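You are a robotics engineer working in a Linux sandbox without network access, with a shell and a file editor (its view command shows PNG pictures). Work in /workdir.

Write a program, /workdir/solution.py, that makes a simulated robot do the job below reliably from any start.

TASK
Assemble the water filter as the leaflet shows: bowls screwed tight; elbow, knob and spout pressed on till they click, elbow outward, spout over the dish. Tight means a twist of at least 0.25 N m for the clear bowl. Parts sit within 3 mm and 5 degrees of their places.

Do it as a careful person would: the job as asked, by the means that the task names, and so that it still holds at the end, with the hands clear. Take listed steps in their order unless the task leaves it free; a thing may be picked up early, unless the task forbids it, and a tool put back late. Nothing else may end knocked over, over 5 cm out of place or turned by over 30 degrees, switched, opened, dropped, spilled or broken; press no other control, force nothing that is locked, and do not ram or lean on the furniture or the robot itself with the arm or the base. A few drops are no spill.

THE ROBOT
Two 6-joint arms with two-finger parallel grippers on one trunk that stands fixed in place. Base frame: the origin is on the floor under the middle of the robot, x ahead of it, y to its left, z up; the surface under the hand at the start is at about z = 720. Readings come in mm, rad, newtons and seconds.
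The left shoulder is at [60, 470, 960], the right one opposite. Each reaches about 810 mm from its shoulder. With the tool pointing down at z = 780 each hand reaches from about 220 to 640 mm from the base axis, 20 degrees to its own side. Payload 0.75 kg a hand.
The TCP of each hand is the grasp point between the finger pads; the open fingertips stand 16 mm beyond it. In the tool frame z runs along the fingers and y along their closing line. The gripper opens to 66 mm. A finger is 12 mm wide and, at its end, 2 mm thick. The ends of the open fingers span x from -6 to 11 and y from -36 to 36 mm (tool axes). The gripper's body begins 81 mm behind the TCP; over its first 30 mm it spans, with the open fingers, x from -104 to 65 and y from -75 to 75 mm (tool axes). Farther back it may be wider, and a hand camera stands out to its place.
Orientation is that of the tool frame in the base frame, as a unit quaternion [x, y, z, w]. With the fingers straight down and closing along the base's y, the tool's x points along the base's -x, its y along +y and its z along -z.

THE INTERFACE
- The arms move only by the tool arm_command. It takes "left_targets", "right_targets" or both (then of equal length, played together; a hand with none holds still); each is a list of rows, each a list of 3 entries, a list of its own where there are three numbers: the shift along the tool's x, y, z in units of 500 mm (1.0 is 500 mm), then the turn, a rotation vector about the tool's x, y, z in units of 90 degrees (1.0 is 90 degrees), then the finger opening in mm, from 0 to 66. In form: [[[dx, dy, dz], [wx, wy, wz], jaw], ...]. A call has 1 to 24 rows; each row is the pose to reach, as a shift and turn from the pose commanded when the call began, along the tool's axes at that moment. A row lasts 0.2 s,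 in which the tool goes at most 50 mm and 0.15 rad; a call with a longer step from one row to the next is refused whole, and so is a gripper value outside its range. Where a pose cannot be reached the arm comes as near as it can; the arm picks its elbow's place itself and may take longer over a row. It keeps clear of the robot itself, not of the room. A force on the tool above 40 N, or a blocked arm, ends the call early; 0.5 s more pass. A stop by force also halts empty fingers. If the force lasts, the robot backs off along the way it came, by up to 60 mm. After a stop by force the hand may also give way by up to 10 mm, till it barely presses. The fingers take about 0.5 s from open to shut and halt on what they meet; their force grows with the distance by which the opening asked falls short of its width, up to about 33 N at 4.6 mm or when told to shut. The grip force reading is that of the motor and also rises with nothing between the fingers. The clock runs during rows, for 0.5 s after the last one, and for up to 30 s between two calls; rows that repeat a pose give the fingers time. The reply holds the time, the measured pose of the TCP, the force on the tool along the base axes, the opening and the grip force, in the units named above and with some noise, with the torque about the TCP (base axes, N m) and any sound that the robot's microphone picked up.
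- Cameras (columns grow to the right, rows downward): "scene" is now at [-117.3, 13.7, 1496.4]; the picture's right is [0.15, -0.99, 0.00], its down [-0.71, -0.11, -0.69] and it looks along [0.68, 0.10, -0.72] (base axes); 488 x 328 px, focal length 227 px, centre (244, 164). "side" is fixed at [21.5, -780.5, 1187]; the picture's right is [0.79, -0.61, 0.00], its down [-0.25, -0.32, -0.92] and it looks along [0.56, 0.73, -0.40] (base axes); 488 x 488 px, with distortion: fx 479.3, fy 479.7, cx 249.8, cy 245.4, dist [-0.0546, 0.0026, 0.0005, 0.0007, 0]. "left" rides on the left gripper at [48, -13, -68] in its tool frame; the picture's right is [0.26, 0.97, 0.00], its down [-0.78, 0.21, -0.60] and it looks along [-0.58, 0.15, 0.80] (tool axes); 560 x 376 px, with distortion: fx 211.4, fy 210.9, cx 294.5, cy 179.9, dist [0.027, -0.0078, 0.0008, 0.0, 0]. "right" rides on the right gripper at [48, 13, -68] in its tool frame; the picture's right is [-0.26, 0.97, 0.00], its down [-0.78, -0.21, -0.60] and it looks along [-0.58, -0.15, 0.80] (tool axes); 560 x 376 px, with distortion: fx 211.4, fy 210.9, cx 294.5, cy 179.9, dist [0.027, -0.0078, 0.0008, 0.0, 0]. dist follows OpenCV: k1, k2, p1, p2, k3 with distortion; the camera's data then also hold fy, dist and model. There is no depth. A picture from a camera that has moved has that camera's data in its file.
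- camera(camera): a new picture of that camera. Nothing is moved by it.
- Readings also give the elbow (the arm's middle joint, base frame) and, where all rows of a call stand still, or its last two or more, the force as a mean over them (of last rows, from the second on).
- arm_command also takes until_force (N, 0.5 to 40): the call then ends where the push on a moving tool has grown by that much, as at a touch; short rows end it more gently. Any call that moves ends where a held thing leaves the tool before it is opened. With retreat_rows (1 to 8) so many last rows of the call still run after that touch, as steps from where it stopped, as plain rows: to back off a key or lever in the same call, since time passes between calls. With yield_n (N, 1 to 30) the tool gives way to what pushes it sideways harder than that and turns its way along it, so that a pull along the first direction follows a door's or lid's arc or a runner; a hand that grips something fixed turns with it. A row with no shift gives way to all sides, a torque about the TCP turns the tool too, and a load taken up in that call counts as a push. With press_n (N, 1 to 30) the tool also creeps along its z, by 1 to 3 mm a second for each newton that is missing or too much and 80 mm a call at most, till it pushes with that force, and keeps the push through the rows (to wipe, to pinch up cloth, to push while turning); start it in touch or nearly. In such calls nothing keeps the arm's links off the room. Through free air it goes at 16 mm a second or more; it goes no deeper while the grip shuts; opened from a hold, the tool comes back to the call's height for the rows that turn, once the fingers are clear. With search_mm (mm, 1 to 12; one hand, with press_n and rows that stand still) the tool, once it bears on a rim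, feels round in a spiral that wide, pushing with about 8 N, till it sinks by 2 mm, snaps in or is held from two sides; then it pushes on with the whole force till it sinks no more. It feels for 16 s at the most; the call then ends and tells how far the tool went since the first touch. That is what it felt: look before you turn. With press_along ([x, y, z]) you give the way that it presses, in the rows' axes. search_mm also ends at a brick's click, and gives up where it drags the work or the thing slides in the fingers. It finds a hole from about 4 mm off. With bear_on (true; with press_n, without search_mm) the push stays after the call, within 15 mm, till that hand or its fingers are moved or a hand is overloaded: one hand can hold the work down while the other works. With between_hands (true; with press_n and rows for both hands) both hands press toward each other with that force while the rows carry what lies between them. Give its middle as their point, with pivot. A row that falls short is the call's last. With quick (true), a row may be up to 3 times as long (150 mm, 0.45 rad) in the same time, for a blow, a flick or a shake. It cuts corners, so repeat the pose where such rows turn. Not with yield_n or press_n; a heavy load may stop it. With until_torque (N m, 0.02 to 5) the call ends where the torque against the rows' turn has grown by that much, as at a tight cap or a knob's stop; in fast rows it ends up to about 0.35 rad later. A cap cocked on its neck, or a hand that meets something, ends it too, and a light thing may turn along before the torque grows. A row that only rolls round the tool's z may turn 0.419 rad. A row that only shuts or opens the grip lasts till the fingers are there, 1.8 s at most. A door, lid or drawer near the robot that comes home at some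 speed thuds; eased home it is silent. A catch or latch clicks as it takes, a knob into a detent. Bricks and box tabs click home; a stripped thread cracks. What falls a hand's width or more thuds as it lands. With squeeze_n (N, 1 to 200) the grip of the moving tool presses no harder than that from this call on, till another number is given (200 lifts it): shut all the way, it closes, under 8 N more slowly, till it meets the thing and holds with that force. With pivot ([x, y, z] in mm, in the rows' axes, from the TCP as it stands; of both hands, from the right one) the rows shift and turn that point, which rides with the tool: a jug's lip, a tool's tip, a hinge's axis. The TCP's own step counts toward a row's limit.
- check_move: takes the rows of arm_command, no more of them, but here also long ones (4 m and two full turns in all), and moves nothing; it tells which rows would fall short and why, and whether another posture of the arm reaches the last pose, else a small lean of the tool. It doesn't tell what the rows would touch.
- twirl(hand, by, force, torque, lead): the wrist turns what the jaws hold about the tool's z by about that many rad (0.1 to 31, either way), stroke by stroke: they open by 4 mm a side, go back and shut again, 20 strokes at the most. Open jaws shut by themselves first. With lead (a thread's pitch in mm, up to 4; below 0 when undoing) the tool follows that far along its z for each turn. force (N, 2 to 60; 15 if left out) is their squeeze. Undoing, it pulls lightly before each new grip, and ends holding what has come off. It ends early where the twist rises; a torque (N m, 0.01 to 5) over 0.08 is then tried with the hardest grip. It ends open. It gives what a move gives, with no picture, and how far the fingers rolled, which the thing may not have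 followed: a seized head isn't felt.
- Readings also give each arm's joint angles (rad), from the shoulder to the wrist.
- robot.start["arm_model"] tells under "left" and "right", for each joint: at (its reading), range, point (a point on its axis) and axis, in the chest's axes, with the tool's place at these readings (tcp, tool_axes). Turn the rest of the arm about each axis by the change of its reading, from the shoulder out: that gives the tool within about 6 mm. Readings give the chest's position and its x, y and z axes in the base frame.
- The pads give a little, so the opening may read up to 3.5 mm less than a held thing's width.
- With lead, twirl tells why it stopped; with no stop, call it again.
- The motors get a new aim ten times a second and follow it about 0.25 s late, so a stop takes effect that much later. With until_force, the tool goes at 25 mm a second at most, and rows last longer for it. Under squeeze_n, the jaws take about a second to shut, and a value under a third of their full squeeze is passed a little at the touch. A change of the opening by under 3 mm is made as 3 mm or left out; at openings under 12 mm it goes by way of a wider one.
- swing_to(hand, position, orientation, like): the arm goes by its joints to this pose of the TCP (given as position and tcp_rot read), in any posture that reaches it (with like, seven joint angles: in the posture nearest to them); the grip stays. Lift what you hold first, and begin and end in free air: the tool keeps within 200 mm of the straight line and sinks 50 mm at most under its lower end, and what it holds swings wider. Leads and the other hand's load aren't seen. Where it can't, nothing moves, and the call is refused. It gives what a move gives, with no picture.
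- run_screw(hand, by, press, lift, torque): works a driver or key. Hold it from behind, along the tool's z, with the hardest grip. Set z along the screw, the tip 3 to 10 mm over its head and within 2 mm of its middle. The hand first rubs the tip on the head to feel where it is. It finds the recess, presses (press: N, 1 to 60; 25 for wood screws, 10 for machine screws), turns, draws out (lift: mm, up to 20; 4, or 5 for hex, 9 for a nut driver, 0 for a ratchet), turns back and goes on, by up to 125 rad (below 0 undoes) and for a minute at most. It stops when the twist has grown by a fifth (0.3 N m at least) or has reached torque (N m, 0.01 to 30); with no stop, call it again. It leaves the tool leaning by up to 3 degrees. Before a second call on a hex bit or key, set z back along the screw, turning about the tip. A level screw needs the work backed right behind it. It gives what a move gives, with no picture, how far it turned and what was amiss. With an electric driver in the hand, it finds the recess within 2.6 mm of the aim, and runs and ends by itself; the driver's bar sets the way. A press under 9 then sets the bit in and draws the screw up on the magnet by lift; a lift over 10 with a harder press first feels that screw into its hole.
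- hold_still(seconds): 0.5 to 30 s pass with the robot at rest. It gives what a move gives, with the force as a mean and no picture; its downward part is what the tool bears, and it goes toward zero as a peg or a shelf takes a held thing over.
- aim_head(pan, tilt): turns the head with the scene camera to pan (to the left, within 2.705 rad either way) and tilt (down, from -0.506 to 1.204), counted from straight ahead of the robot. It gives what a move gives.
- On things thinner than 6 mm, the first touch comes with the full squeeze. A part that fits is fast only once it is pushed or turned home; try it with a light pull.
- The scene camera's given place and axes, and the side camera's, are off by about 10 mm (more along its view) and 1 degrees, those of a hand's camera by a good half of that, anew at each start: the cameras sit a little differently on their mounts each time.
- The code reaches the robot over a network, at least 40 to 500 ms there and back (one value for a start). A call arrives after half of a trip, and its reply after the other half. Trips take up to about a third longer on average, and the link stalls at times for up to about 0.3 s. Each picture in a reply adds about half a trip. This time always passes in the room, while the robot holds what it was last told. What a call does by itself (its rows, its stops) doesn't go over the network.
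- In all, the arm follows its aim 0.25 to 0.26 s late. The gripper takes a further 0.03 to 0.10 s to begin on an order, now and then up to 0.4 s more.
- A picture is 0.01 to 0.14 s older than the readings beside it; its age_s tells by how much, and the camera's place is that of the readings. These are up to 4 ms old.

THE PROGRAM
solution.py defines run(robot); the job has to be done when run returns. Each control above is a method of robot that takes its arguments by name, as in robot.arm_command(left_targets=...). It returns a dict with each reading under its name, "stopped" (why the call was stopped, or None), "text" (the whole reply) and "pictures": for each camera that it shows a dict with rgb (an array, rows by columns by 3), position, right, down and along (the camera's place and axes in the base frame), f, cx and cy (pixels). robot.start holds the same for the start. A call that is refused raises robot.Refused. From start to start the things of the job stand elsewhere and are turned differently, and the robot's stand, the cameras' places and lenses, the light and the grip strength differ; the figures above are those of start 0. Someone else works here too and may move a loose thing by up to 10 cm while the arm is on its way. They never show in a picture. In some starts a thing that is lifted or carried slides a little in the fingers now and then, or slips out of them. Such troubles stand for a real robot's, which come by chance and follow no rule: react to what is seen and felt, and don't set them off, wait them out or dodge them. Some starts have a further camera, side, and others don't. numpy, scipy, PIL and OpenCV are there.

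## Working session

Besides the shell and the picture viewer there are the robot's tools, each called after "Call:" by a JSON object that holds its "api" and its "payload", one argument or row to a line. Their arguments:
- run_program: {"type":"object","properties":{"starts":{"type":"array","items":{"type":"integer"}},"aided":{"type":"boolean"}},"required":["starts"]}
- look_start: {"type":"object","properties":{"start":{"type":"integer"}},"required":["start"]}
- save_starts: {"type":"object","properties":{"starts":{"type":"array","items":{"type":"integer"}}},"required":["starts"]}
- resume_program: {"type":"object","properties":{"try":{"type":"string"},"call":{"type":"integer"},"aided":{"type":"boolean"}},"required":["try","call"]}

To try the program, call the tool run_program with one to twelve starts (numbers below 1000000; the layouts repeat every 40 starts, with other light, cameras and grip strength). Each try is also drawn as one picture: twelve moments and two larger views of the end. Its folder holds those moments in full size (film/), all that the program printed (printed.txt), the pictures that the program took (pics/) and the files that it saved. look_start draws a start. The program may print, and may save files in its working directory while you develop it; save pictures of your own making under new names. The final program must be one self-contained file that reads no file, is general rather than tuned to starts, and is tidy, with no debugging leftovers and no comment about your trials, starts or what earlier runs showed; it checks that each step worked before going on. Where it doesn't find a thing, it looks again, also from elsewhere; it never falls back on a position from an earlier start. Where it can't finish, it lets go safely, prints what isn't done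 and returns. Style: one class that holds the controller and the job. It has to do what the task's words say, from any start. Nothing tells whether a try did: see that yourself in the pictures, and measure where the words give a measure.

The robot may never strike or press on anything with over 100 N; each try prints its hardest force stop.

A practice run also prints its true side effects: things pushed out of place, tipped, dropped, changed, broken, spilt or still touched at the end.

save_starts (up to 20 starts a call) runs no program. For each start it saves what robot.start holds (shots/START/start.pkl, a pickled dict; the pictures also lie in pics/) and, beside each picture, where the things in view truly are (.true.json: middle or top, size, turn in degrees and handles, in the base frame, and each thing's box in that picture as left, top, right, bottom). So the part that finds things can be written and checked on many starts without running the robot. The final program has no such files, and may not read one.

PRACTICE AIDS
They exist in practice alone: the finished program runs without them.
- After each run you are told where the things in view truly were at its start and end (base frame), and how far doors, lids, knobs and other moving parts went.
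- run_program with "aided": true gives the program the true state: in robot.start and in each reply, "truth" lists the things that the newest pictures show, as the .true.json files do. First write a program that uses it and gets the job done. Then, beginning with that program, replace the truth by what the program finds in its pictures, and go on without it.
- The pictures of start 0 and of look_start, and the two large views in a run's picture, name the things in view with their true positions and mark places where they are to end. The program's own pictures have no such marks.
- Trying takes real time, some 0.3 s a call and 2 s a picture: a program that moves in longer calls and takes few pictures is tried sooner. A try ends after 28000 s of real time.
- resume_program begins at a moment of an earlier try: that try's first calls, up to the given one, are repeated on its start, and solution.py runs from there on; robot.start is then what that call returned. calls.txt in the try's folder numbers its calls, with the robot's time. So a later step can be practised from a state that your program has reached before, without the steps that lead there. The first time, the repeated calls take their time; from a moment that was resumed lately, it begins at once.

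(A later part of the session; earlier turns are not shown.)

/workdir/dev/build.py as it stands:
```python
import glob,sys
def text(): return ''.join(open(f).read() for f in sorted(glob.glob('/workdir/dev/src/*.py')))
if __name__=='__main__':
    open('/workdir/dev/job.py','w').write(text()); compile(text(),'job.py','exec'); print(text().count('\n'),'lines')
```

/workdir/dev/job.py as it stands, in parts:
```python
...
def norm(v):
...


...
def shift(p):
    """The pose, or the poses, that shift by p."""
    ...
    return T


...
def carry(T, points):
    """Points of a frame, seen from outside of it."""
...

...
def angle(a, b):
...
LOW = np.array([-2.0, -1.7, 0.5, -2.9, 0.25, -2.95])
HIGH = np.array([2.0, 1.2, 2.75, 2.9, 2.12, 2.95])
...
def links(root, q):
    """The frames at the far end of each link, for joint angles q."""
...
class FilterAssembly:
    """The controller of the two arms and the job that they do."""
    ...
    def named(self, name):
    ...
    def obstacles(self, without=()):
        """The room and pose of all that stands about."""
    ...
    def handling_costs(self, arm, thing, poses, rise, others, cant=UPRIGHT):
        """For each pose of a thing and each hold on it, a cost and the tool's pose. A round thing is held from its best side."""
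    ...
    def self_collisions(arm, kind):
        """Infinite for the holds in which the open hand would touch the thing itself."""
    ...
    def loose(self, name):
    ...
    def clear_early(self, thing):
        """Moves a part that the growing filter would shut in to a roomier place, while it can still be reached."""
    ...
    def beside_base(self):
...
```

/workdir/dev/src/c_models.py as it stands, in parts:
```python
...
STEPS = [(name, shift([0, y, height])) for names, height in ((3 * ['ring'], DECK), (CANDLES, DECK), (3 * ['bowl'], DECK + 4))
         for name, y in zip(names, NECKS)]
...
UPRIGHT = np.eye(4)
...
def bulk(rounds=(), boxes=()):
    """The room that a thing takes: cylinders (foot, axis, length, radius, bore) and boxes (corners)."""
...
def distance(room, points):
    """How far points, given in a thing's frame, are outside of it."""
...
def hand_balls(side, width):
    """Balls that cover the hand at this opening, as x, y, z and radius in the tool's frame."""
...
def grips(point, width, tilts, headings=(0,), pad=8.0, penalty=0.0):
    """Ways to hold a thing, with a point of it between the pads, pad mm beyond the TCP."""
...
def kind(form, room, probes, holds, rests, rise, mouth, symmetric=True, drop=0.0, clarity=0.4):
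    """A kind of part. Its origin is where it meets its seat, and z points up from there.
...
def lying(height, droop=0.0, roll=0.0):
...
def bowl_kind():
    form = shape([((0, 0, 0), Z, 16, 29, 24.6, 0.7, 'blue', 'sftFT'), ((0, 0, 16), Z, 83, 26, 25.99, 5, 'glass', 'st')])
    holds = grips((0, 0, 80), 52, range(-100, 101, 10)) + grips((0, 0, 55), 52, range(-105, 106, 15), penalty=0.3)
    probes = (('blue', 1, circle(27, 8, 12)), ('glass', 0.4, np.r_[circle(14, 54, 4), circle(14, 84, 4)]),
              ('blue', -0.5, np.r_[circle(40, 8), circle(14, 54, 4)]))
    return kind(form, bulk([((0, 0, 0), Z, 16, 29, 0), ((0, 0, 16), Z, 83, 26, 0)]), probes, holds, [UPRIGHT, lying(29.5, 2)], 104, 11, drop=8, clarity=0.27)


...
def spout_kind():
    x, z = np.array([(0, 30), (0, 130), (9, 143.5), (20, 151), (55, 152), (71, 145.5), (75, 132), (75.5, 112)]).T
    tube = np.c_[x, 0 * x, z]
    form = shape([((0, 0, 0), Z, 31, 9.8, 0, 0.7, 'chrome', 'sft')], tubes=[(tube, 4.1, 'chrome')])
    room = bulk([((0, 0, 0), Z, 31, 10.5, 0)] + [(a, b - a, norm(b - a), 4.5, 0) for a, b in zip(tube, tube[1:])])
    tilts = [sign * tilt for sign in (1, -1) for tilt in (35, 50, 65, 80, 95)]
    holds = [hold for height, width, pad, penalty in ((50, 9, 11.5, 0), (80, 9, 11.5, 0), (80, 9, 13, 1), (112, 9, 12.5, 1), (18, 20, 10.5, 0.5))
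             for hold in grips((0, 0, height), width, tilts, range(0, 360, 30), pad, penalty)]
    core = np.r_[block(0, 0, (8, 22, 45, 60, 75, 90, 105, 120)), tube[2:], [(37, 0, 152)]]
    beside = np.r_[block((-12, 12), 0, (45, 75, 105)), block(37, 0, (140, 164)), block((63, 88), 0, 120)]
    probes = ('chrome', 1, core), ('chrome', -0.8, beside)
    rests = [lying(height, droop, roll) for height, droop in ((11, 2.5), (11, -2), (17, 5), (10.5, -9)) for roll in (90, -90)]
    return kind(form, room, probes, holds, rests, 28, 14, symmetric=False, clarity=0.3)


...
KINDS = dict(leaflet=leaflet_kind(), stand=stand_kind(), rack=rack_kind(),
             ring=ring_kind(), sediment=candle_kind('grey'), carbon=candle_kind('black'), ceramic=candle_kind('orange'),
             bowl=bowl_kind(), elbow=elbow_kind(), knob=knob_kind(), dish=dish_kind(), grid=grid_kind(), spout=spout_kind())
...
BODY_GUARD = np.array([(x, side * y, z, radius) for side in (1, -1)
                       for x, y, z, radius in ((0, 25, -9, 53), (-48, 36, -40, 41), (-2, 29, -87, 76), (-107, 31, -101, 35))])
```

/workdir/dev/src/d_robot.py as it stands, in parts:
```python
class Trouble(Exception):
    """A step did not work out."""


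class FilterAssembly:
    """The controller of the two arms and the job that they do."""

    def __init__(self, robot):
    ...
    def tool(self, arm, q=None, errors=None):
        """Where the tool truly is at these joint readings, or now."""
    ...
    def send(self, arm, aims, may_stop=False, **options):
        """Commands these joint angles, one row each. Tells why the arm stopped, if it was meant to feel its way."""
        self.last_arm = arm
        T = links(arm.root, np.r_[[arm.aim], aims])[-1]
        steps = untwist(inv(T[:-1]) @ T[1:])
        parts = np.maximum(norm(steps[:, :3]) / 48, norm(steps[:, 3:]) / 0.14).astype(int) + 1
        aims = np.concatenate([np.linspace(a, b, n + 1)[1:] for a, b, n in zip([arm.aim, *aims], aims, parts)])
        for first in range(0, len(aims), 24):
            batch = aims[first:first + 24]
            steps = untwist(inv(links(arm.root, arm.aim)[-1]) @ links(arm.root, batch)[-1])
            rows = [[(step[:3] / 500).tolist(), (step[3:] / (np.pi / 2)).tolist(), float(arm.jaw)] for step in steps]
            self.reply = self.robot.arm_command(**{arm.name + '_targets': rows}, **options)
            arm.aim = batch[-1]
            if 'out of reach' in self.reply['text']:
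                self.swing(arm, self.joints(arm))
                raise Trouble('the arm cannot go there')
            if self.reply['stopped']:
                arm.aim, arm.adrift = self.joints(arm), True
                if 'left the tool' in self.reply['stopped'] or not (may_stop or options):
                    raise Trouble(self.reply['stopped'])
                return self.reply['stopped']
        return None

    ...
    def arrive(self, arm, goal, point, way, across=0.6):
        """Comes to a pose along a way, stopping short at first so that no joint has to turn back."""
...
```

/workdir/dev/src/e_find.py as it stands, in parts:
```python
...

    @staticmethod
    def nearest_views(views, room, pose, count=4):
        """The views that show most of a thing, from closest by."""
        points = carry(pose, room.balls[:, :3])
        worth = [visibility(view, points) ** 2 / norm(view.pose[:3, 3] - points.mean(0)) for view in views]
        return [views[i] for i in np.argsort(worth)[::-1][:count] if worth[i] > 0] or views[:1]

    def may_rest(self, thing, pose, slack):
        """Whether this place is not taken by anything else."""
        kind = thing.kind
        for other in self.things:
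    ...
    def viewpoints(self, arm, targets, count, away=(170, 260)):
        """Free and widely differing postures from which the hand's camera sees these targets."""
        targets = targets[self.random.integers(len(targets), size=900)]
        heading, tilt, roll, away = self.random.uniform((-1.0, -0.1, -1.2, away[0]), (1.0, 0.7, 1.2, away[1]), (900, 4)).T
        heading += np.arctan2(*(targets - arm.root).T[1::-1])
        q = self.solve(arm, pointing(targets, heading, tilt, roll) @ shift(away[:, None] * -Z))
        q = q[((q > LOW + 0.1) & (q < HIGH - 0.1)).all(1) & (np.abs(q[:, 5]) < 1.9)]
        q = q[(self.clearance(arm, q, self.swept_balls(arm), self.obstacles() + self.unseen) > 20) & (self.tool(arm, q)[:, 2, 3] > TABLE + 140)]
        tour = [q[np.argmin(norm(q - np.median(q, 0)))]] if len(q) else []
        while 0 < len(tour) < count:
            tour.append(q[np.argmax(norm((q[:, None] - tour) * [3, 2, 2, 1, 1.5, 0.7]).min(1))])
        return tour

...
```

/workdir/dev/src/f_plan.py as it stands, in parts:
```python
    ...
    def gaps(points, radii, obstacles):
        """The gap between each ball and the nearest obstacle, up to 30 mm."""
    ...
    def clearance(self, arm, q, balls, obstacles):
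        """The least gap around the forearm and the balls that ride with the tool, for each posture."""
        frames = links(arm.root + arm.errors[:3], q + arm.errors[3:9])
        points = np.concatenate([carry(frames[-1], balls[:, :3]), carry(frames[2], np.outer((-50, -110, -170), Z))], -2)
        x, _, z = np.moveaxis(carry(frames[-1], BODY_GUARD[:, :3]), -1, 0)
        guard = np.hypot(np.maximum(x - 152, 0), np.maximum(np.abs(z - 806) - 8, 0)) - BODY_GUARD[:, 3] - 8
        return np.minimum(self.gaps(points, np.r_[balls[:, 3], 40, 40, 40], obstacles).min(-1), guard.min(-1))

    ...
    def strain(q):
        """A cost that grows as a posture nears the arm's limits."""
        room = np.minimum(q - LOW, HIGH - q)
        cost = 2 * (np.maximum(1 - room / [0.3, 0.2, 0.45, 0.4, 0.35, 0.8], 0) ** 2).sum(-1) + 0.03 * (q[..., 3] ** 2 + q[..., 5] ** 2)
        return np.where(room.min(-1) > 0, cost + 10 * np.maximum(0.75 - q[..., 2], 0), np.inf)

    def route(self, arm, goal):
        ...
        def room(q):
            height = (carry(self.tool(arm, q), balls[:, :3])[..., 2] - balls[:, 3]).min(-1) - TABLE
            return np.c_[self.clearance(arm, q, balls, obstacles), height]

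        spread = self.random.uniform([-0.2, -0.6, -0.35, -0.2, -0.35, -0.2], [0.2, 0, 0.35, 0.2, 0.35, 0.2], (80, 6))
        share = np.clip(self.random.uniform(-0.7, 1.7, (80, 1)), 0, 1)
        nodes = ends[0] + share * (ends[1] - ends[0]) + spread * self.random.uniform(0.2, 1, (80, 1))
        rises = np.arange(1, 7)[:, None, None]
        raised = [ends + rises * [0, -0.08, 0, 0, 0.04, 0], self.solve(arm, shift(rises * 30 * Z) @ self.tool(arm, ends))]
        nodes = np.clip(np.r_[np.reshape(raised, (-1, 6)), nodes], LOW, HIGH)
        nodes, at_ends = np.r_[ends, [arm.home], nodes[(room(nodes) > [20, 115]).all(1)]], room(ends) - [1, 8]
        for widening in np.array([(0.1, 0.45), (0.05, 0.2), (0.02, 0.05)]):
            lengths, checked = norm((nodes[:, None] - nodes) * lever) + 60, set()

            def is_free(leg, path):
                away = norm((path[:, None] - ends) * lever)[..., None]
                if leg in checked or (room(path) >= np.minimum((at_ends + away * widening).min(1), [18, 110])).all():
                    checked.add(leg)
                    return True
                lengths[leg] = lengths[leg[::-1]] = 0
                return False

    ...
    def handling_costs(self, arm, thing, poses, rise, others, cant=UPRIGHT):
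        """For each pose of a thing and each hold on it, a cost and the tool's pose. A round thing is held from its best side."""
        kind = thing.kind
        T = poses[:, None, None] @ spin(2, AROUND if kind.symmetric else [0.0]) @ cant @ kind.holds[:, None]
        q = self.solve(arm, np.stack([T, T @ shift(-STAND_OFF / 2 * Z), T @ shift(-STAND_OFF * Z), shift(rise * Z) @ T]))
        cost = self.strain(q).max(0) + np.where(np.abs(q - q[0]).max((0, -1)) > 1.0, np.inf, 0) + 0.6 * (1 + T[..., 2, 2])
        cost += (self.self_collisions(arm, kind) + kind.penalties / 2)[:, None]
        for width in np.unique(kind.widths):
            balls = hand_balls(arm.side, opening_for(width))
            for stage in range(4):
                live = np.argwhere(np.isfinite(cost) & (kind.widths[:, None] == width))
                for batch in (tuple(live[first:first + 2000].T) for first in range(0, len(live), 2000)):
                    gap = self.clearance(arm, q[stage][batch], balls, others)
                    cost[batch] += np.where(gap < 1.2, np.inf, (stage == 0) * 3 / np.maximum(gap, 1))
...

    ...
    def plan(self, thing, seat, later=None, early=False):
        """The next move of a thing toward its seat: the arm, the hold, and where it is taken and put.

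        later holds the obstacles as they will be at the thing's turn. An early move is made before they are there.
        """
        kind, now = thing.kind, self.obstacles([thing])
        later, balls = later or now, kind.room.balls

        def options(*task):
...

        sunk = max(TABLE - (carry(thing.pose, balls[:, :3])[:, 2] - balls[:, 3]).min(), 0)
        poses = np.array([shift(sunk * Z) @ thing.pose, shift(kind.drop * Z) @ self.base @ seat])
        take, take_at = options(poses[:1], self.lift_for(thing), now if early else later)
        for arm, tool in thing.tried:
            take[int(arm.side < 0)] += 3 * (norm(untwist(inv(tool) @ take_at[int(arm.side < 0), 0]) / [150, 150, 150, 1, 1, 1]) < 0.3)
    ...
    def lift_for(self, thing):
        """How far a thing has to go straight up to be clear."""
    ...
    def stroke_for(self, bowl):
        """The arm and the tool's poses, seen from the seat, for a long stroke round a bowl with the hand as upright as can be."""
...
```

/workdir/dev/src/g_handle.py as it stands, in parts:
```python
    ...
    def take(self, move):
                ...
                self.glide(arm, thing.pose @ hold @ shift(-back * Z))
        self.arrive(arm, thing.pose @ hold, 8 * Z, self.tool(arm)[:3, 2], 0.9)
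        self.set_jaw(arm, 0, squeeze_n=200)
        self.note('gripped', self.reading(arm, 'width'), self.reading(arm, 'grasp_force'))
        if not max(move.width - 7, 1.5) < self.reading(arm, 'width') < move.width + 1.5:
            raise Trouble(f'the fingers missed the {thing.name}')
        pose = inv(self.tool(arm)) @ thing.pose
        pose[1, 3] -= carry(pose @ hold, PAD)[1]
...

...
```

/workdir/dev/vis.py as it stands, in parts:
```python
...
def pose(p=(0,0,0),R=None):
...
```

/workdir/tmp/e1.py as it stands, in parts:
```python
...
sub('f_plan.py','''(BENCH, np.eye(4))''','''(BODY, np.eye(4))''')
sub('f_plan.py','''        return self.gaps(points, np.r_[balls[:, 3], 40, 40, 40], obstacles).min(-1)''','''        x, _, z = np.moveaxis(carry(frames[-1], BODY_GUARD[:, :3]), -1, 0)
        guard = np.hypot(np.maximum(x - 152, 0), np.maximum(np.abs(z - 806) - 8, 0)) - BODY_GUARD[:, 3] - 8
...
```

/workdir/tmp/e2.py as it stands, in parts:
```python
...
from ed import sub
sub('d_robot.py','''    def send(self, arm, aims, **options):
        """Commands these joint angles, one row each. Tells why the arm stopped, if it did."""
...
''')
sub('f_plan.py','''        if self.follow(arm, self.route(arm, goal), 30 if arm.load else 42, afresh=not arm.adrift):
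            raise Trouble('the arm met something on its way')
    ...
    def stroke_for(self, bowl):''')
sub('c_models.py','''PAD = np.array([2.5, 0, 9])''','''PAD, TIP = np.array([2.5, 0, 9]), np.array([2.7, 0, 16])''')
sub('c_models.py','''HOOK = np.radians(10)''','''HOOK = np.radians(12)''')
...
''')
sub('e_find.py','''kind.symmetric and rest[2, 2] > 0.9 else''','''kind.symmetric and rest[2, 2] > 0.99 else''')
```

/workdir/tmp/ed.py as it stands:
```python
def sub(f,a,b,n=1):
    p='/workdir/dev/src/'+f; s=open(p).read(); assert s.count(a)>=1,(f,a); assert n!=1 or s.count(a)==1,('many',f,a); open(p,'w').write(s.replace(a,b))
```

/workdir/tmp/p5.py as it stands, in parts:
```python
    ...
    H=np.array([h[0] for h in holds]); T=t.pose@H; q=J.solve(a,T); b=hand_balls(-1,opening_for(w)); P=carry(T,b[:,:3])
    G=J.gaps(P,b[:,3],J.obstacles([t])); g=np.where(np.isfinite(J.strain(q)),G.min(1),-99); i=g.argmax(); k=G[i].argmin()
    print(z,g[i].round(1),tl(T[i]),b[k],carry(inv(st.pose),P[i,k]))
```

View /workdir/tmp/s.png

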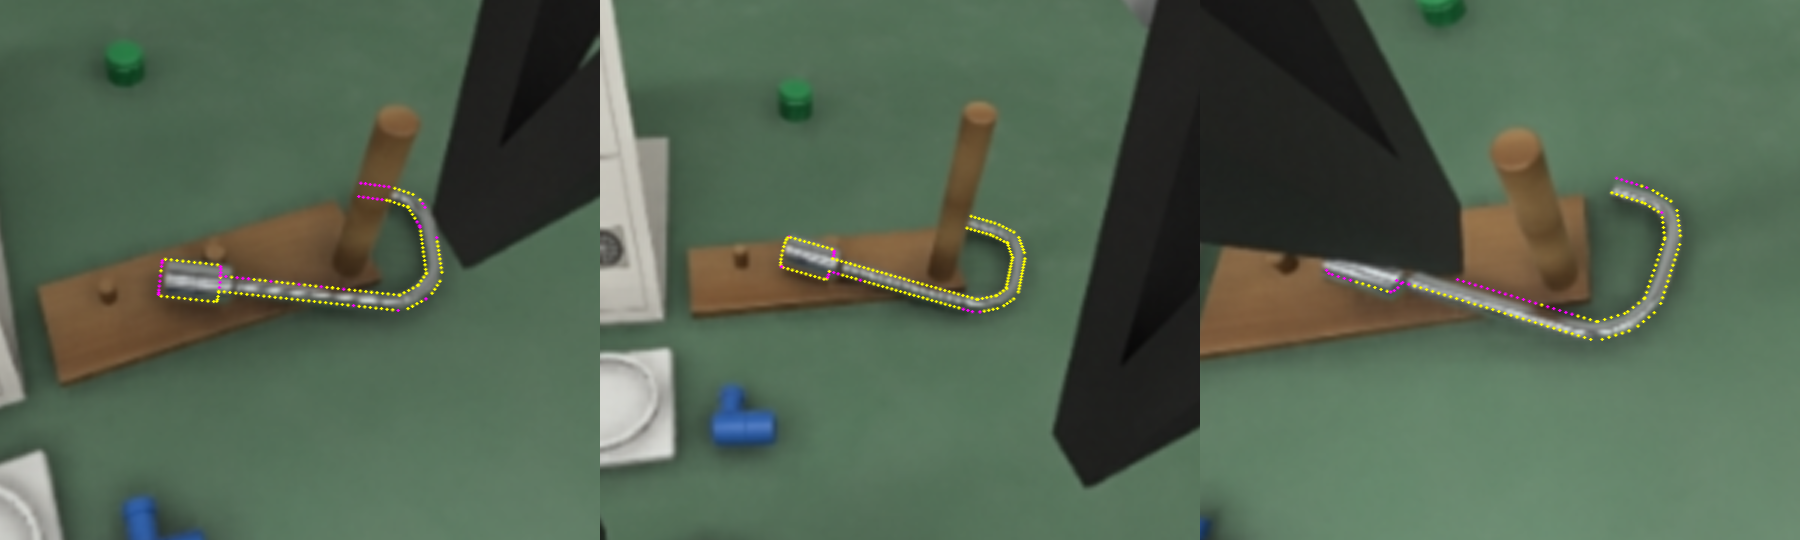

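```bash
cd /workdir && cat > tmp/e3.py <<'EOF'
import sys; sys.path.insert(0,'/workdir/tmp')
from ed import sub
sub('c_models.py','''range(-105, 106, 15), penalty=0.3)
''','''range(-105, 106, 15), penalty=0.3)
    holds += grips((0, 0, 32), 52, range(45, 136, 15), pad=10, penalty=1) + grips((0, 0, 8), 58, range(60, 136, 15), penalty=1)
    holds += grips((0, 26.8, 5), 4.5, range(105, 151, 15), (0, 180), 11, 4)
''')
sub('c_models.py','''    return kind(form, bulk([((0, 0, 0), Z, 16, 29, 0), ((0, 0, 16), Z, 83, 26, 0)]), probes, holds, [UPRIGHT, lying(29.5, 2)], 104, 11, drop=8, clarity=0.27)''',
'''    room = bulk([((0, 0, 0), Z, 18, 29, 24.6), ((0, 0, 18), Z, 81, 26, 0)])
    return kind(form, room, probes, holds, [UPRIGHT, lying(29.5, 2)], 104, 11, drop=8, clarity=0.27)''')
sub('c_models.py','''for tilt in (35, 50, 65, 80, 95)]''','''for tilt in (35, 50, 65, 80, 95, 115)]''')
sub('c_models.py','''(18, 20, 10.5, 0.5))''','''(14, 20, 10.5, 0.5))''')
sub('f_plan.py','''        poses = np.array([shift(sunk * Z) @ thing.pose, shift(kind.drop * Z) @ self.base @ seat])
        take, take_at = options(poses[:1], self.lift_for(thing), now if early else later)
''','''        for graze in (0, 2, 4):
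            poses = np.array([shift((sunk + graze) * Z) @ thing.pose, shift(kind.drop * Z) @ self.base @ seat])
            take, take_at = options(poses[:1], self.lift_for(thing), now if early else later)
            take += graze
            if take.min() < 6:
                break
''')
sub('f_plan.py','''An early move is made before they are there.
''','''An early move is made before they are there.
        Where there is no better way, the fingertips may graze what the thing lies on.
''')
EOF
python3 tmp/e3.py && python3 dev/build.py && cat > tmp/p1.py <<'EOF'
import sys,glob; sys.path.insert(0,'/workdir/dev')
from harness import *
from multiprocessing import Pool
RUNS=[49,50,58,61,71,40,43,59,55,44,78,69]
def surveyed():
    out={}
    for run in sorted(glob.glob('/workdir/runs/0[3-9]*_start*'))+sorted(glob.glob('/workdir/runs/029_start*')):
        if os.path.exists(run+'/log.txt'):
            for l in open(run+'/log.txt'):
                if 'checkpoint surveyed' in l: out.setdefault(int(run.split('start')[1])%40,f"{run}/state{l.split()[0][1:]}.pkl")
    return out
def load(s):
    J=job.FilterAssembly.__new__(job.FilterAssembly)
    if s in RUNS:
        J.__dict__.update(pickle.load(open(glob.glob(f'/workdir/runs/024_start{s}/state*.pkl')[0],'rb'))); T,J.table=pickle.load(open(f'/workdir/tmp/found{s}.pkl','rb'))
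    else: J.__dict__.update(pickle.load(open(surveyed()[s%40],'rb'))); T=[(t.name,t.pose) for t in J.things]
    J.things=[NS(name=n,kind=KINDS[n],pose=p,seat=None,fast=False,in_doubt=False,tried=[]) for n,p in T]; J.unseen=[]
    return J
tl=lambda T:int(round(np.degrees(angle(T[:3,2],-Z))))
def leg(m): return f"{m.arm.name[0].upper()}{m.leg:.1f}({tl(m.thing.pose@m.grip)},{tl(m.put)})"
def one(s):
    J=load(s); out=[f'{s} {J.base[:2,3].round()}']; t0=time.time()
    def co(m): out.append(f'EARLY {m.thing.name[:3]}:{leg(m)}'); m.thing.pose=m.stopover
    J.carry_out=co
    for t in J.beside_base(): J.clear_early(t)
    for name,seat in STEPS:
        o=f'{name[:3]}:'
        for k in range(4):
            m=min((J.plan(t,seat) for t in J.loose(name)),key=lambda m:m.cost)
            if not np.isfinite(m.cost): o+='NONE'; m.thing=J.loose(name)[0]; break
            o+=leg(m)
            if m.stopover is None: break
            m.thing.pose=m.stopover
        if k>(name=='bowl') or m.cost>3.5 or 'NONE' in o: out.append(o)
        m.thing.pose=J.base@seat; m.thing.seat=seat
        if name=='bowl':
            try:
                a,S=J.stroke_for(m.thing)
                if len(S)<11 or tl(S[0])>14: out.append(f'[{a.name[0]}{len(S)},{tl(S[0])}]')
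            except Trouble: out.append('[NOSCREW]')
    return ' '.join(out)+f' {time.time()-t0:.0f}s'
if __name__=='__main__':
    for o in Pool(2).imap(one,[int(a) for a in sys.argv[1:]] or RUNS): print(o)
EOF
time python3 tmp/p1.py
```

```text
1624 lines
49 [472. -52.] [r8,21] elb:R4.0(16,13)R8.4(47,45)L2.4(45,45) 15s
50 [435. -46.] elb:R3.7(3,3)R4.1(32,60)R3.3(45,45)L0.8(30,30) 16s
58 [ 476. -148.] EARLY kno:R4.9(30,30) [r8,21] elb:R4.0(3,3)R5.0(32,60)L0.8(30,30) spo:R1.4(46,65)R1.6(35,35) 19s
61 [474.  52.] [l11,21] elb:R5.2(29,28)L3.9(47,45)L0.6(10,10) spo:R1.5(25,65)R1.7(35,35) 10s
71 [424.   4.] elb:R3.0(38,45)R1.1(40,40)L1.8(30,30) spo:R2.3(18,12)R1.8(42,50)R0.8(50,50) 15s
40 [521.   2.] [l8,21] [r8,21] elb:R6.0(32,60)R0.5(0,0)L3.1(40,40) spo:R4.1(23,80)R1.7(35,35) 14s
43 [424. -52.] EARLY kno:R2.0(20,20) elb:R8.1(47,45)L0.8(30,30) spo:R4.0(28,65)R0.7(50,50) 11s
59 [376.  54.] bow:NONE elb:R4.1(43,45)L0.8(20,20) spo:R1.8(9,2)R1.9(42,50)R0.8(50,50) 22s
55 [427. -49.] elb:R7.6(44,45)L0.8(20,20) spo:R4.5(1,2)R2.0(27,65)R1.7(35,35) 20s
44 [ 471. -142.] [r8,21] elb:R4.9(15,13)L4.1(32,60)L0.6(10,10) spo:R1.4(1,2)R1.9(27,65)R1.0(50,50) 23s
78 [ 378. -150.] cer:L0.4(20,20)R0.5(30,30) elb:R4.5(33,60)L0.8(30,30) spo:R5.5(44,50) 17s
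69 [469. -41.] rin:R3.6(41,41) [l11,21] elb:R3.7(6,6)R6.5(47,45)L0.8(30,30) spo:R1.4(23,65)R1.7(35,35) 13s
real	1m42.878s
user	2m59.363s
sys	0m9.188s
```

```bash
cd /workdir && cat > tmp/p4.py <<'EOF'
import sys; sys.path.insert(0,'/workdir/tmp')
from p1 import *
J=load(59); t=min(J.named('bowl'),key=lambda t:t.pose[0,3]); a=J.arms[0]; K=t.kind
m=K.widths<10; print(J.self_collisions(a,K)[m])
b=hand_balls(1,16)
for H in K.holds[m]:
    g=distance(K.room,carry(H,b[:,:3]))-b[:,3]; print(g.min().round(1),b[g.argmin()].round(1),carry(H,b[g.argmin(),:3]).round(1))
print(J.handling_costs(a,t,t.pose[None],40,J.obstacles([t]))[0][0,m])
EOF
python3 tmp/p4.py
```

```text
[inf inf inf  0. inf inf inf  0.]
-2.0 [-10.9 -10.2  -6.    0.7] [-19.9  16.6  13.6]
-2.6 [-10.9 -10.2  -6.    0.7] [-21.4  16.6   8.1]
-2.5 [-10.9 -10.2  -6.    0.7] [-21.5  16.6   2.5]
2.4 [-10.9 -10.2  -6.    0.7] [-20.1  16.6  -3. ]
-2.0 [-10.9  10.2  -6.    0.7] [19.9 16.6 13.6]
-2.6 [-10.9  10.2  -6.    0.7] [21.4 16.6  8.1]
-2.5 [-10.9  10.2  -6.    0.7] [21.5 16.6  2.5]
2.4 [-10.9  10.2  -6.    0.7] [20.1 16.6 -3. ]
[inf inf inf inf inf inf inf inf]
```

```bash
cd /workdir && cat > tmp/p4.py <<'EOF'
import sys; sys.path.insert(0,'/workdir/tmp')
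from p1 import *
np.set_printoptions(precision=1,suppress=True,linewidth=200)
J=load(59); t=min(J.named('bowl'),key=lambda t:t.pose[0,3]); a=J.arms[0]; K=t.kind
tilts=[s*x for s in (1,-1) for x in (105,115,125,135,145,155)]
for z in (1,3,5):
    holds=grips((0,26.8,z),4.5,tilts,(0,),12)
    t.kind=copy.copy(K); t.kind.holds,t.kind.widths,t.kind.penalties=map(np.array,zip(*holds)); b=hand_balls(1,16)
    print(z,np.array([(distance(K.room,carry(H,b[:,:3]))-b[:,3]).min() for H in t.kind.holds]))
    J.self_collisions=lambda a,k:np.zeros(len(k.holds))
    print('  ',J.handling_costs(a,t,t.pose[None],40,J.obstacles([t]))[0][0], J.handling_costs(a,t,t.pose[None],40,[])[0][0])
EOF
python3 tmp/p4.py
```

```text
1 [-2.7 -2.1 -1.7  1.6  2.2  3.6 -2.2 -2.8 -0.3  2.7  3.1  4.6]
   [inf inf inf inf inf inf inf inf inf inf inf inf] [inf inf inf inf inf inf 0.6 0.7 0.8 inf inf inf]
3 [-2.7 -2.1 -1.7 -0.4  2.1  2.5 -2.2 -2.8 -2.3  1.3  2.8  3.4]
   [inf inf inf inf inf inf inf inf inf inf inf inf] [inf inf inf inf inf inf 0.6 0.7 0.8 inf inf inf]
5 [-2.7 -2.1 -1.7 -1.9  1.4  2.4 -2.2 -2.8 -2.8 -0.7  2.8  3.1]
   [inf inf inf inf inf inf inf inf inf inf inf inf] [inf inf inf inf inf inf 0.6 0.7 0.8 inf inf inf]
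```

```bash
cd /workdir && cat > tmp/e4.py <<'EOF'
import sys; sys.path.insert(0,'/workdir/tmp')
from ed import sub
sub('c_models.py','''    holds += grips((0, 26.8, 5), 4.5, range(105, 151, 15), (0, 180), 11, 4)
''','''    holds += grips((0, 0, 82), 52, range(-100, 101, 20), pad=12, penalty=1.5)
''')
sub('c_models.py','''((0, 0, 0), Z, 18, 29, 24.6), ((0, 0, 18), Z, 81, 26, 0)''','''((0, 0, 0), Z, 16, 29, 0), ((0, 0, 16), Z, 83, 26, 0)''')
sub('f_plan.py','''        x, _, z = np.moveaxis(carry(frames[-1], BODY_GUARD[:, :3]), -1, 0)
        guard = np.hypot(np.maximum(x - 152, 0), np.maximum(np.abs(z - 806) - 8, 0)) - BODY_GUARD[:, 3] - 8
        return np.minimum(self.gaps(points, np.r_[balls[:, 3], 40, 40, 40], obstacles).min(-1), guard.min(-1))''','''        return self.gaps(points, np.r_[balls[:, 3], 40, 40, 40], obstacles).min(-1)''')
sub('f_plan.py','''    @staticmethod
    def strain(q):
        """A cost that grows as a posture nears the arm's limits."""
        room = np.minimum(q - LOW, HIGH - q)
''','''    @staticmethod
    def body_gap(arm, q):
        """How much nearer to its body the robot would let the hand come, roughly."""
        x, _, z = np.moveaxis(carry(links(arm.root, q)[-1], BODY_GUARD[:, :3]), -1, 0)
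        return (np.hypot(np.maximum(x - 152, 0), np.maximum(np.abs(z - 800) - 12, 0)) - BODY_GUARD[:, 3]).min(-1)

    def strain(self, arm, q):
        """A cost that grows as a posture nears the arm's limits or the robot's body."""
        room, gap = np.minimum(q - LOW, HIGH - q), self.body_gap(arm, q)
''')
sub('f_plan.py','''        return np.where(room.min(-1) > 0, cost + 10 * np.maximum(0.75 - q[..., 2], 0), np.inf)''','''        cost += 10 * np.maximum(0.75 - q[..., 2], 0) + 0.3 * np.maximum(15 - gap, 0)
        return np.where((room.min(-1) > 0) & (gap > -14), cost, np.inf)''')
sub('f_plan.py','self.strain(q)','self.strain(arm, q)',3)
sub('f_plan.py','''balls, obstacles), height]''','''balls, obstacles), self.body_gap(arm, q), height]''')
sub('f_plan.py','''> [20, 115]).all(1)]], room(ends) - [1, 8]''','''> [20, 20, 115]).all(1)]], room(ends) - [1, 1, 8]''')
sub('f_plan.py','''[(0.1, 0.45), (0.05, 0.2), (0.02, 0.05)]''','''[(0.1, 0.1, 0.45), (0.05, 0.05, 0.2), (0.02, 0.02, 0.05)]''')
sub('f_plan.py','''[18, 110])''','''[18, 18, 110])''')
sub('e_find.py','''(np.abs(q[:, 5]) < 1.9)]''','''(np.abs(q[:, 5]) < 1.9) & (self.body_gap(arm, q) > 20)]''')
sub('d_robot.py','''                raise Trouble('the arm cannot go there')''','''                raise OutOfReach('the arm cannot go there')''')
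sub('d_robot.py','''    """A step did not work out."""
''','''    """A step did not work out."""


class OutOfReach(Trouble):
    """The arm came only as near as it could."""
''')
sub('g_handle.py','''        self.arrive(arm, thing.pose @ hold, 8 * Z, self.tool(arm)[:3, 2], 0.9)
''','''        try:
            self.arrive(arm, thing.pose @ hold, 8 * Z, self.tool(arm)[:3, 2], 0.9)
        except OutOfReach:
            if norm((self.tool(arm) - thing.pose @ hold)[:3, 3]) > move.width / 3:
                raise
''')
EOF
python3 tmp/e4.py && python3 dev/build.py && sed -i 's/J.strain(q)/J.strain(a,q)/g' tmp/p*.py && python3 tmp/p1.py 59 78
```

```text
1636 lines
59 [376.  54.] bow:L11.3(54,60) elb:R4.1(43,45)L0.7(20,20) spo:R1.8(9,2)R1.9(42,50)R0.8(50,50) 36s
78 [ 378. -150.] cer:L0.4(20,20)R0.5(30,30) elb:R4.5(33,60)L0.8(30,30) spo:R5.5(44,50) 25s
```

Call:
{"api": "run_program", "payload": {
  "starts": [41,42,45,46,47,48],
  "aided": true
}}

```text
start 41: the program ran to its end; ended at 1882 s after 930 calls; force stops 0; side effects: none; picture: runs/031_start41/film.png
truly, at the start (base frame, mm): red seal ring middle [314.0, 177.0, 734.0], turned -90.0 degrees; sediment candle middle [398.0, 395.0, 767.0], turned -97.0 degrees; red seal ring middle [316.0, 80.0, 734.0], turned -93.0 degrees; carbon candle middle [291.0, 484.0, 767.0], turned 110.0 degrees; red seal ring middle [314.0, 3.0, 734.0], turned -90.0 degrees; ceramic candle middle [298.0, 377.0, 767.0], turned 129.0 degrees; drip dish middle [542.0, -49.0, 732.0], turned 20.0 degrees; drip grid middle [320.0, -230.0, 727.0], turned 86.0 degrees; clear bowl middle [629.0, 400.0, 748.0], turned -167.0 degrees; clear bowl middle [486.0, 494.0, 748.0], turned -176.0 degrees; clear bowl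 middle [537.0, 204.0, 748.0], turned -112.0 degrees; blue inlet elbow middle [615.0, -167.0, 729.0], turned -180.0 degrees; green knob middle [298.0, -298.0, 730.0], turned -52.0 degrees; chrome spout middle [591.0, -356.0, 734.0], turned 3.0 degrees; filter base middle [425.0, 52.0, 746.0], turned -90.0 degrees; leaflet middle [700.0, 121.0, 853.0], turned -92.0 degrees
truly, at the end (base frame, mm): red seal ring middle [408.0, 191.0, 750.0], turned -119.0 degrees; sediment candle middle [409.0, 191.0, 795.0], turned -122.0 degrees; red seal ring middle [412.0, 105.0, 750.0], turned -159.0 degrees; carbon candle middle [412.0, 104.0, 795.0], turned -10.0 degrees; red seal ring middle [415.0, 18.0, 750.0], turned -128.0 degrees; ceramic candle middle [415.0, 18.0, 795.0], turned -138.0 degrees; drip dish middle [419.0, -126.0, 743.0], turned -14.0 degrees; drip grid middle [419.0, -125.0, 756.0], turned 116.0 degrees; clear bowl middle [409.0, 192.0, 801.0], turned 58.0 degrees; clear bowl middle [412.0, 105.0, 801.0], turned 175.0 degrees; clear bowl middle [415.0, 18.0, 801.0], turned 178.0 degrees; blue inlet elbow middle [407.0, 265.0, 765.0], turned -87.0 degrees; green knob middle [389.0, -56.0, 759.0], turned -151.0 degrees; chrome spout middle [355.0, -16.0, 750.0], turned -151.0 degrees; filter base middle [413.0, 58.0, 746.0], turned -88.0 degrees
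#329 trouble the bowl is not where it was
#461 trouble the base is not where it was
#798 trouble the spout is not where it was
#858 trouble no hand can bring the spout to its seat
#867 trouble no hand can bring the spout to its seat
#874 trouble no hand can bring the spout to its seat
#881 trouble no hand can bring the spout to its seat
#887 trouble no hand can bring the spout to its seat
#894 trouble no hand can bring the spout to its seat
#900 trouble no hand can bring the spout to its seat
#906 trouble no hand can bring the spout to its seat
#912 trouble no hand can bring the spout to its seat
#918 trouble no hand can bring the spout to its seat
#924 trouble no hand can bring the spout to its seat
#930 trouble no hand can bring the spout to its seat
calls 930 real 2625s cpu 108s sim 1881.3 mem 560
EXC Trouble('no hand can bring the spout to its seat') fit_part:1603 < persist:1586 < persist:1591 < whole:94 < run:5 < run:82

start 42: the program ran to its end; ended at 1647 s after 891 calls; force stops 0; side effects: none; picture: runs/031_start42/film.png
truly, at the start (base frame, mm): red seal ring middle [316.0, 31.0, 734.0], turned -93.0 degrees; sediment candle middle [530.0, -62.0, 767.0], turned -148.0 degrees; red seal ring middle [314.0, -60.0, 734.0], turned -90.0 degrees; carbon candle middle [303.0, 406.0, 767.0], turned -122.0 degrees; red seal ring middle [314.0, -147.0, 734.0], turned -90.0 degrees; ceramic candle middle [550.0, 84.0, 767.0], turned 8.0 degrees; drip dish middle [440.0, -420.0, 732.0], turned 25.0 degrees; drip grid middle [319.0, -253.0, 727.0], turned -66.0 degrees; clear bowl middle [437.0, 224.0, 748.0], turned -122.0 degrees; clear bowl middle [647.0, 314.0, 748.0], turned 17.0 degrees; clear bowl middle [406.0, 397.0,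 748.0], turned -37.0 degrees; blue inlet elbow middle [588.0, -284.0, 729.0], turned 14.0 degrees; green knob middle [664.0, -325.0, 730.0], turned -92.0 degrees; chrome spout middle [585.0, -469.0, 730.0], turned -33.0 degrees; filter base middle [425.0, -98.0, 746.0], turned -90.0 degrees; leaflet middle [689.0, -16.0, 853.0], turned -89.0 degrees
truly, at the end (base frame, mm): red seal ring middle [415.0, 38.0, 750.0], turned -180.0 degrees; sediment candle middle [415.0, 39.0, 795.0], turned -132.0 degrees; red seal ring middle [419.0, -135.0, 750.0], turned 6.0 degrees; carbon candle middle [417.0, -48.0, 795.0], turned 53.0 degrees; red seal ring middle [417.0, -48.0, 750.0], turned 41.0 degrees; ceramic candle middle [418.0, -136.0, 795.0], turned 55.0 degrees; drip dish middle [422.0, -279.0, 743.0], turned 63.0 degrees; drip grid middle [422.0, -278.0, 756.0], turned -38.0 degrees; clear bowl middle [415.0, 39.0, 801.0], turned -164.0 degrees; clear bowl middle [419.0, -135.0, 801.0], turned -47.0 degrees; clear bowl middle [417.0, -48.0, 801.0], turned 179.0 degrees; blue inlet elbow middle [414.0, 112.0, 765.0], turned -88.0 degrees; green knob middle [392.0, -209.0, 759.0], turned -18.0 degrees; chrome spout middle [395.0, -139.0, 747.0], turned 96.0 degrees; filter base middle [418.0, -95.0, 746.0], turned -89.0 degrees; leaflet middle [689.0, -16.0, 853.0], turned -89.0 degrees
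#760 trouble stopped in row 6 (right hand): the held thing left the tool; the commanded pose is now the measured one
#763 trouble there is no free way for the arm
#818 trouble no hand can bring the spout to its seat
#824 trouble no hand can bring the spout to its seat
#831 trouble no hand can bring the spout to its seat
#838 trouble no hand can bring the spout to its seat
#845 trouble no hand can bring the spout to its seat
#851 trouble no hand can bring the spout to its seat
#857 trouble no hand can bring the spout to its seat
#864 trouble no hand can bring the spout to its seat
#871 trouble no hand can bring the spout to its seat
#878 trouble no hand can bring the spout to its seat
#884 trouble no hand can bring the spout to its seat
#891 trouble no hand can bring the spout to its seat
calls 891 real 2373s cpu 107s sim 1646.5 mem 625
EXC Trouble('no hand can bring the spout to its seat') fit_part:1603 < persist:1586 < persist:1591 < whole:94 < run:5 < run:82

start 45: the program ran to its end; ended at 3654 s after 2380 calls; force stops 2, the hardest at 46 N; side effects: none; picture: runs/031_start45/film.png
truly, at the start (base frame, mm): red seal ring middle [361.0, 30.0, 734.0], turned -86.0 degrees; sediment candle middle [438.0, 205.0, 767.0], turned -100.0 degrees; red seal ring middle [363.0, -73.0, 734.0], turned -89.0 degrees; carbon candle middle [362.0, 139.0, 767.0], turned -151.0 degrees; red seal ring middle [364.0, -147.0, 734.0], turned -90.0 degrees; ceramic candle middle [595.0, 49.0, 767.0], turned 18.0 degrees; drip dish middle [477.0, -377.0, 732.0], turned 78.0 degrees; drip grid middle [742.0, -324.0, 727.0], turned 128.0 degrees; clear bowl middle [584.0, 360.0, 748.0], turned 68.0 degrees; clear bowl middle [425.0, 424.0, 748.0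], turned 160.0 degrees; clear bowl middle [560.0, 187.0, 748.0], turned -10.0 degrees; blue inlet elbow middle [576.0, -111.0, 729.0], turned 129.0 degrees; green knob middle [334.0, -236.0, 730.0], turned 47.0 degrees; chrome spout middle [412.0, -494.0, 730.0], turned -78.0 degrees; filter base middle [475.0, -98.0, 746.0], turned -90.0 degrees
truly, at the end (base frame, mm): red seal ring middle [462.0, 34.0, 750.0], turned -122.0 degrees; sediment candle middle [462.0, 35.0, 795.0], turned 19.0 degrees; red seal ring middle [457.0, -138.0, 750.0], turned 119.0 degrees; carbon candle middle [459.0, -52.0, 795.0], turned 135.0 degrees; red seal ring middle [460.0, -53.0, 750.0], turned 31.0 degrees; ceramic candle middle [457.0, -139.0, 795.0], turned 112.0 degrees; drip dish middle [454.0, -283.0, 743.0], turned 93.0 degrees; drip grid middle [455.0, -283.0, 756.0], turned -173.0 degrees; clear bowl middle [462.0, 35.0, 801.0], turned 85.0 degrees; clear bowl middle [460.0, -52.0, 801.0], turned 145.0 degrees; clear bowl middle [457.0, -139.0, 801.0], turned -45.0 degrees; blue inlet elbow middle [464.0, 108.0, 765.0], turned -91.0 degrees; green knob middle [427.0, -211.0, 759.0], turned 64.0 degrees; chrome spout middle [452.0, -234.0, 828.0], turned -125.0 degrees
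#158 trouble the arm cannot go there
#198 trouble the arm cannot go there
#984 trouble stopped in row 1 (right hand): the force on the tool passed its limit at 43 N (the readings are from after the stop); the commanded pose is now the measured one
#1012 trouble stopped in row 1 (right hand): the force on the tool passed its limit at 46 N (the readings are from after the stop); the commanded pose is now the measured one
#1099 trouble the spout does not go into its seat
#1244 trouble the spout is nowhere to be seen
#1370 trouble the spout is nowhere to be seen
#1496 trouble the spout is nowhere to be seen
#1622 trouble the spout is nowhere to be seen
#1748 trouble the spout is nowhere to be seen
#1875 trouble the spout is nowhere to be seen
#2001 trouble the spout is nowhere to be seen
#2127 trouble the spout is nowhere to be seen
#2253 trouble the spout is nowhere to be seen
#2380 trouble the spout is nowhere to be seen
calls 2380 real 4261s cpu 213s sim 3653.8 mem 681
EXC Trouble('the spout is nowhere to be seen') survey:1088 < seek:1097 < recover:1575 < persist:1584 < persist:1591 < whole:94

start 46: the program ran to its end; ended at 1417 s after 707 calls; force stops 0; side effects: none; picture: runs/031_start46/film.png
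truly, at the start (base frame, mm): red seal ring middle [313.0, 86.0, 734.0], turned -88.0 degrees; sediment candle middle [305.0, 180.0, 767.0], turned 35.0 degrees; red seal ring middle [314.0, -10.0, 734.0], turned -90.0 degrees; carbon candle middle [298.0, 343.0, 767.0], turned 97.0 degrees; red seal ring middle [314.0, -97.0, 734.0], turned -90.0 degrees; ceramic candle middle [560.0, 60.0, 767.0], turned 51.0 degrees; drip dish middle [685.0, -366.0, 732.0], turned 93.0 degrees; drip grid middle [298.0, -214.0, 727.0], turned -160.0 degrees; clear bowl middle [394.0, 267.0, 748.0], turned 76.0 degrees; clear bowl middle [516.0, 355.0, 748.0], turned 128.0 degrees; clear bowl middle [591.0, 219.0, 748.0], turned 80.0 degrees; blue inlet elbow middle [544.0, -44.0, 729.0], turned 159.0 degrees; green knob middle [509.0, -206.0, 730.0], turned -91.0 degrees; chrome spout middle [425.0, -384.0, 730.0], turned -7.0 degrees; filter base middle [425.0, -48.0, 746.0], turned -90.0 degrees; leaflet middle [717.0, -73.0, 853.0], turned -86.0 degrees
truly, at the end (base frame, mm): red seal ring middle [416.0, -86.0, 750.0], turned -61.0 degrees; sediment candle middle [418.0, 88.0, 795.0], turned 32.0 degrees; red seal ring middle [418.0, 88.0, 750.0], turned -153.0 degrees; carbon candle middle [417.0, 1.0, 795.0], turned -159.0 degrees; red seal ring middle [415.0, 2.0, 750.0], turned 84.0 degrees; ceramic candle middle [414.0, -86.0, 795.0], turned 92.0 degrees; drip dish middle [685.0, -366.0, 732.0], turned 93.0 degrees; drip grid middle [298.0, -214.0, 727.0], turned -160.0 degrees; clear bowl middle [416.0, 2.0, 801.0], turned 176.0 degrees; clear bowl middle [418.0, 89.0, 801.0], turned 70.0 degrees; clear bowl middle [415.0, -85.0, 801.0], turned 160.0 degrees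; blue inlet elbow middle [544.0, -44.0, 729.0], turned 159.0 degrees; green knob middle [509.0, -206.0, 730.0], turned -91.0 degrees; chrome spout middle [425.0, -384.0, 730.0], turned -7.0 degrees; filter base middle [415.0, -45.0, 746.0], turned -91.0 degrees
#625 trouble no hand can bring the elbow to its seat
#631 trouble no hand can bring the elbow to its seat
#637 trouble no hand can bring the elbow to its seat
#643 trouble no hand can bring the elbow to its seat
#649 trouble no hand can bring the elbow to its seat
#655 trouble no hand can bring the elbow to its seat
#661 trouble no hand can bring the elbow to its seat
#668 trouble no hand can bring the elbow to its seat
#674 trouble no hand can bring the elbow to its seat
#680 trouble no hand can bring the elbow to its seat
#687 trouble no hand can bring the elbow to its seat
#694 trouble no hand can bring the elbow to its seat
#701 trouble no hand can bring the elbow to its seat
#707 trouble no hand can bring the elbow to its seat
calls 707 real 2025s cpu 80s sim 1416.5 mem 456
EXC Trouble('no hand can bring the elbow to its seat') fit_part:1603 < persist:1586 < persist:1591 < whole:94 < run:5 < run:82

start 47: the program ran to its end; ended at 1682 s after 931 calls; force stops 0; side effects: none; picture: runs/031_start47/film.png
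truly, at the start (base frame, mm): red seal ring middle [313.0, 119.0, 734.0], turned -92.0 degrees; sediment candle middle [395.0, 405.0, 767.0], turned -83.0 degrees; red seal ring middle [314.0, 40.0, 734.0], turned -90.0 degrees; carbon candle middle [362.0, 309.0, 767.0], turned 176.0 degrees; red seal ring middle [317.0, -37.0, 734.0], turned -90.0 degrees; ceramic candle middle [529.0, 121.0, 767.0], turned 156.0 degrees; drip dish middle [323.0, -211.0, 732.0], turned -75.0 degrees; drip grid middle [350.0, -309.0, 727.0], turned -78.0 degrees; clear bowl middle [541.0, 200.0, 748.0], turned -57.0 degrees; clear bowl middle [467.0, 435.0, 748.0], turned 96.0 degrees; clear bowl middle [451.0, 302.0, 769.0], turned -114.0 degrees; blue inlet elbow middle [525.0, -74.0, 729.0], turned -155.0 degrees; green knob middle [544.0, 26.0, 730.0], turned -149.0 degrees; chrome spout middle [533.0, -355.0, 730.0], turned 36.0 degrees; filter base middle [425.0, 2.0, 746.0], turned -90.0 degrees
truly, at the end (base frame, mm): red seal ring middle [416.0, 47.0, 750.0], turned 20.0 degrees; sediment candle middle [417.0, 133.0, 795.0], turned -114.0 degrees; red seal ring middle [413.0, -40.0, 750.0], turned 128.0 degrees; carbon candle middle [415.0, 46.0, 795.0], turned 103.0 degrees; red seal ring middle [417.0, 133.0, 750.0], turned 51.0 degrees; ceramic candle middle [413.0, -41.0, 795.0], turned -124.0 degrees; drip dish middle [410.0, -185.0, 743.0], turned -78.0 degrees; drip grid middle [410.0, -185.0, 756.0], turned -37.0 degrees; clear bowl middle [413.0, -40.0, 801.0], turned -173.0 degrees; clear bowl middle [415.0, 47.0, 801.0], turned -169.0 degrees; clear bowl middle [417.0, 134.0, 801.0], turned -150.0 degrees; blue inlet elbow middle [419.0, 207.0, 765.0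], turned -91.0 degrees; green knob middle [384.0, -113.0, 759.0], turned -86.0 degrees; chrome spout middle [397.0, -112.0, 744.0], turned -122.0 degrees; filter base middle [414.0, 0.0, 746.0], turned -91.0 degrees; leaflet middle [716.0, 15.0, 853.0], turned -84.0 degrees
#872 trouble no hand can bring the spout to its seat
#879 trouble no hand can bring the spout to its seat
#885 trouble no hand can bring the spout to its seat
#891 trouble no hand can bring the spout to its seat
#897 trouble no hand can bring the spout to its seat
#904 trouble no hand can bring the spout to its seat
#911 trouble no hand can bring the spout to its seat
#917 trouble no hand can bring the spout to its seat
#924 trouble no hand can bring the spout to its seat
#931 trouble no hand can bring the spout to its seat
calls 931 real 2386s cpu 108s sim 1682.2 mem 645
EXC Trouble('no hand can bring the spout to its seat') fit_part:1603 < persist:1586 < persist:1591 < whole:94 < run:5 < run:82

start 48: the program ran to its end; ended at 1982 s after 952 calls; force stops 0; side effects: none; picture: runs/031_start48/film.png
truly, at the start (base frame, mm): red seal ring middle [414.0, 86.0, 734.0], turned -89.0 degrees; sediment candle middle [678.0, 347.0, 767.0], turned 137.0 degrees; red seal ring middle [415.0, -20.0, 734.0], turned -95.0 degrees; carbon candle middle [389.0, 338.0, 767.0], turned -148.0 degrees; red seal ring middle [414.0, -97.0, 734.0], turned -90.0 degrees; ceramic candle middle [632.0, 240.0, 767.0], turned -27.0 degrees; drip dish middle [415.0, -253.0, 732.0], turned 170.0 degrees; drip grid middle [409.0, -424.0, 727.0], turned -177.0 degrees; clear bowl middle [586.0, 363.0, 748.0], turned 85.0 degrees; clear bowl middle [457.0, 434.0, 748.0], turned 30.0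 degrees; clear bowl middle [453.0, 241.0, 748.0], turned -154.0 degrees; blue inlet elbow middle [518.0, -360.0, 729.0], turned -72.0 degrees; green knob middle [560.0, -429.0, 730.0], turned -121.0 degrees; chrome spout middle [654.0, -413.0, 735.0], turned 166.0 degrees; filter base middle [525.0, -48.0, 746.0], turned -90.0 degrees
truly, at the end (base frame, mm): red seal ring middle [521.0, 85.0, 750.0], turned -145.0 degrees; sediment candle middle [521.0, 84.0, 795.0], turned -144.0 degrees; red seal ring middle [520.0, -3.0, 750.0], turned -52.0 degrees; carbon candle middle [521.0, -3.0, 795.0], turned 7.0 degrees; red seal ring middle [519.0, -90.0, 750.0], turned -75.0 degrees; ceramic candle middle [520.0, -90.0, 795.0], turned -97.0 degrees; drip dish middle [519.0, -234.0, 743.0], turned -177.0 degrees; drip grid middle [519.0, -235.0, 756.0], turned -121.0 degrees; clear bowl middle [521.0, 84.0, 801.0], turned 71.0 degrees; clear bowl middle [520.0, -90.0, 801.0], turned 143.0 degrees; clear bowl middle [520.0, -3.0, 801.0], turned 177.0 degrees; blue inlet elbow middle [522.0, 157.0, 765.0], turned -93.0 degrees; green knob middle [491.0, -163.0, 759.0], turned -113.0 degrees; chrome spout middle [654.0, -413.0, 735.0], turned 166.0 degrees; filter base middle [520.0, -49.0, 746.0], turned -90.0 degrees; leaflet middle [739.0, -41.0, 853.0], turned -90.0 degrees
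#549 trouble stopped in row 5 (left hand): the held thing left the tool; the commanded pose is now the measured one
#865 trouble no hand can bring the spout to its seat
#875 trouble no hand can bring the spout to its seat
#881 trouble no hand can bring the spout to its seat
#888 trouble no hand can bring the spout to its seat
#894 trouble no hand can bring the spout to its seat
#901 trouble no hand can bring the spout to its seat
#907 trouble no hand can bring the spout to its seat
#914 trouble no hand can bring the spout to its seat
#920 trouble no hand can bring the spout to its seat
#926 trouble no hand can bring the spout to its seat
#932 trouble no hand can bring the spout to its seat
#938 trouble no hand can bring the spout to its seat
#945 trouble no hand can bring the spout to its seat
#952 trouble no hand can bring the spout to its seat
calls 952 real 2670s cpu 83s sim 1980.8 mem 687
EXC Trouble('no hand can bring the spout to its seat') fit_part:1603 < persist:1586 < persist:1591 < whole:94 < run:5 < run:82
```

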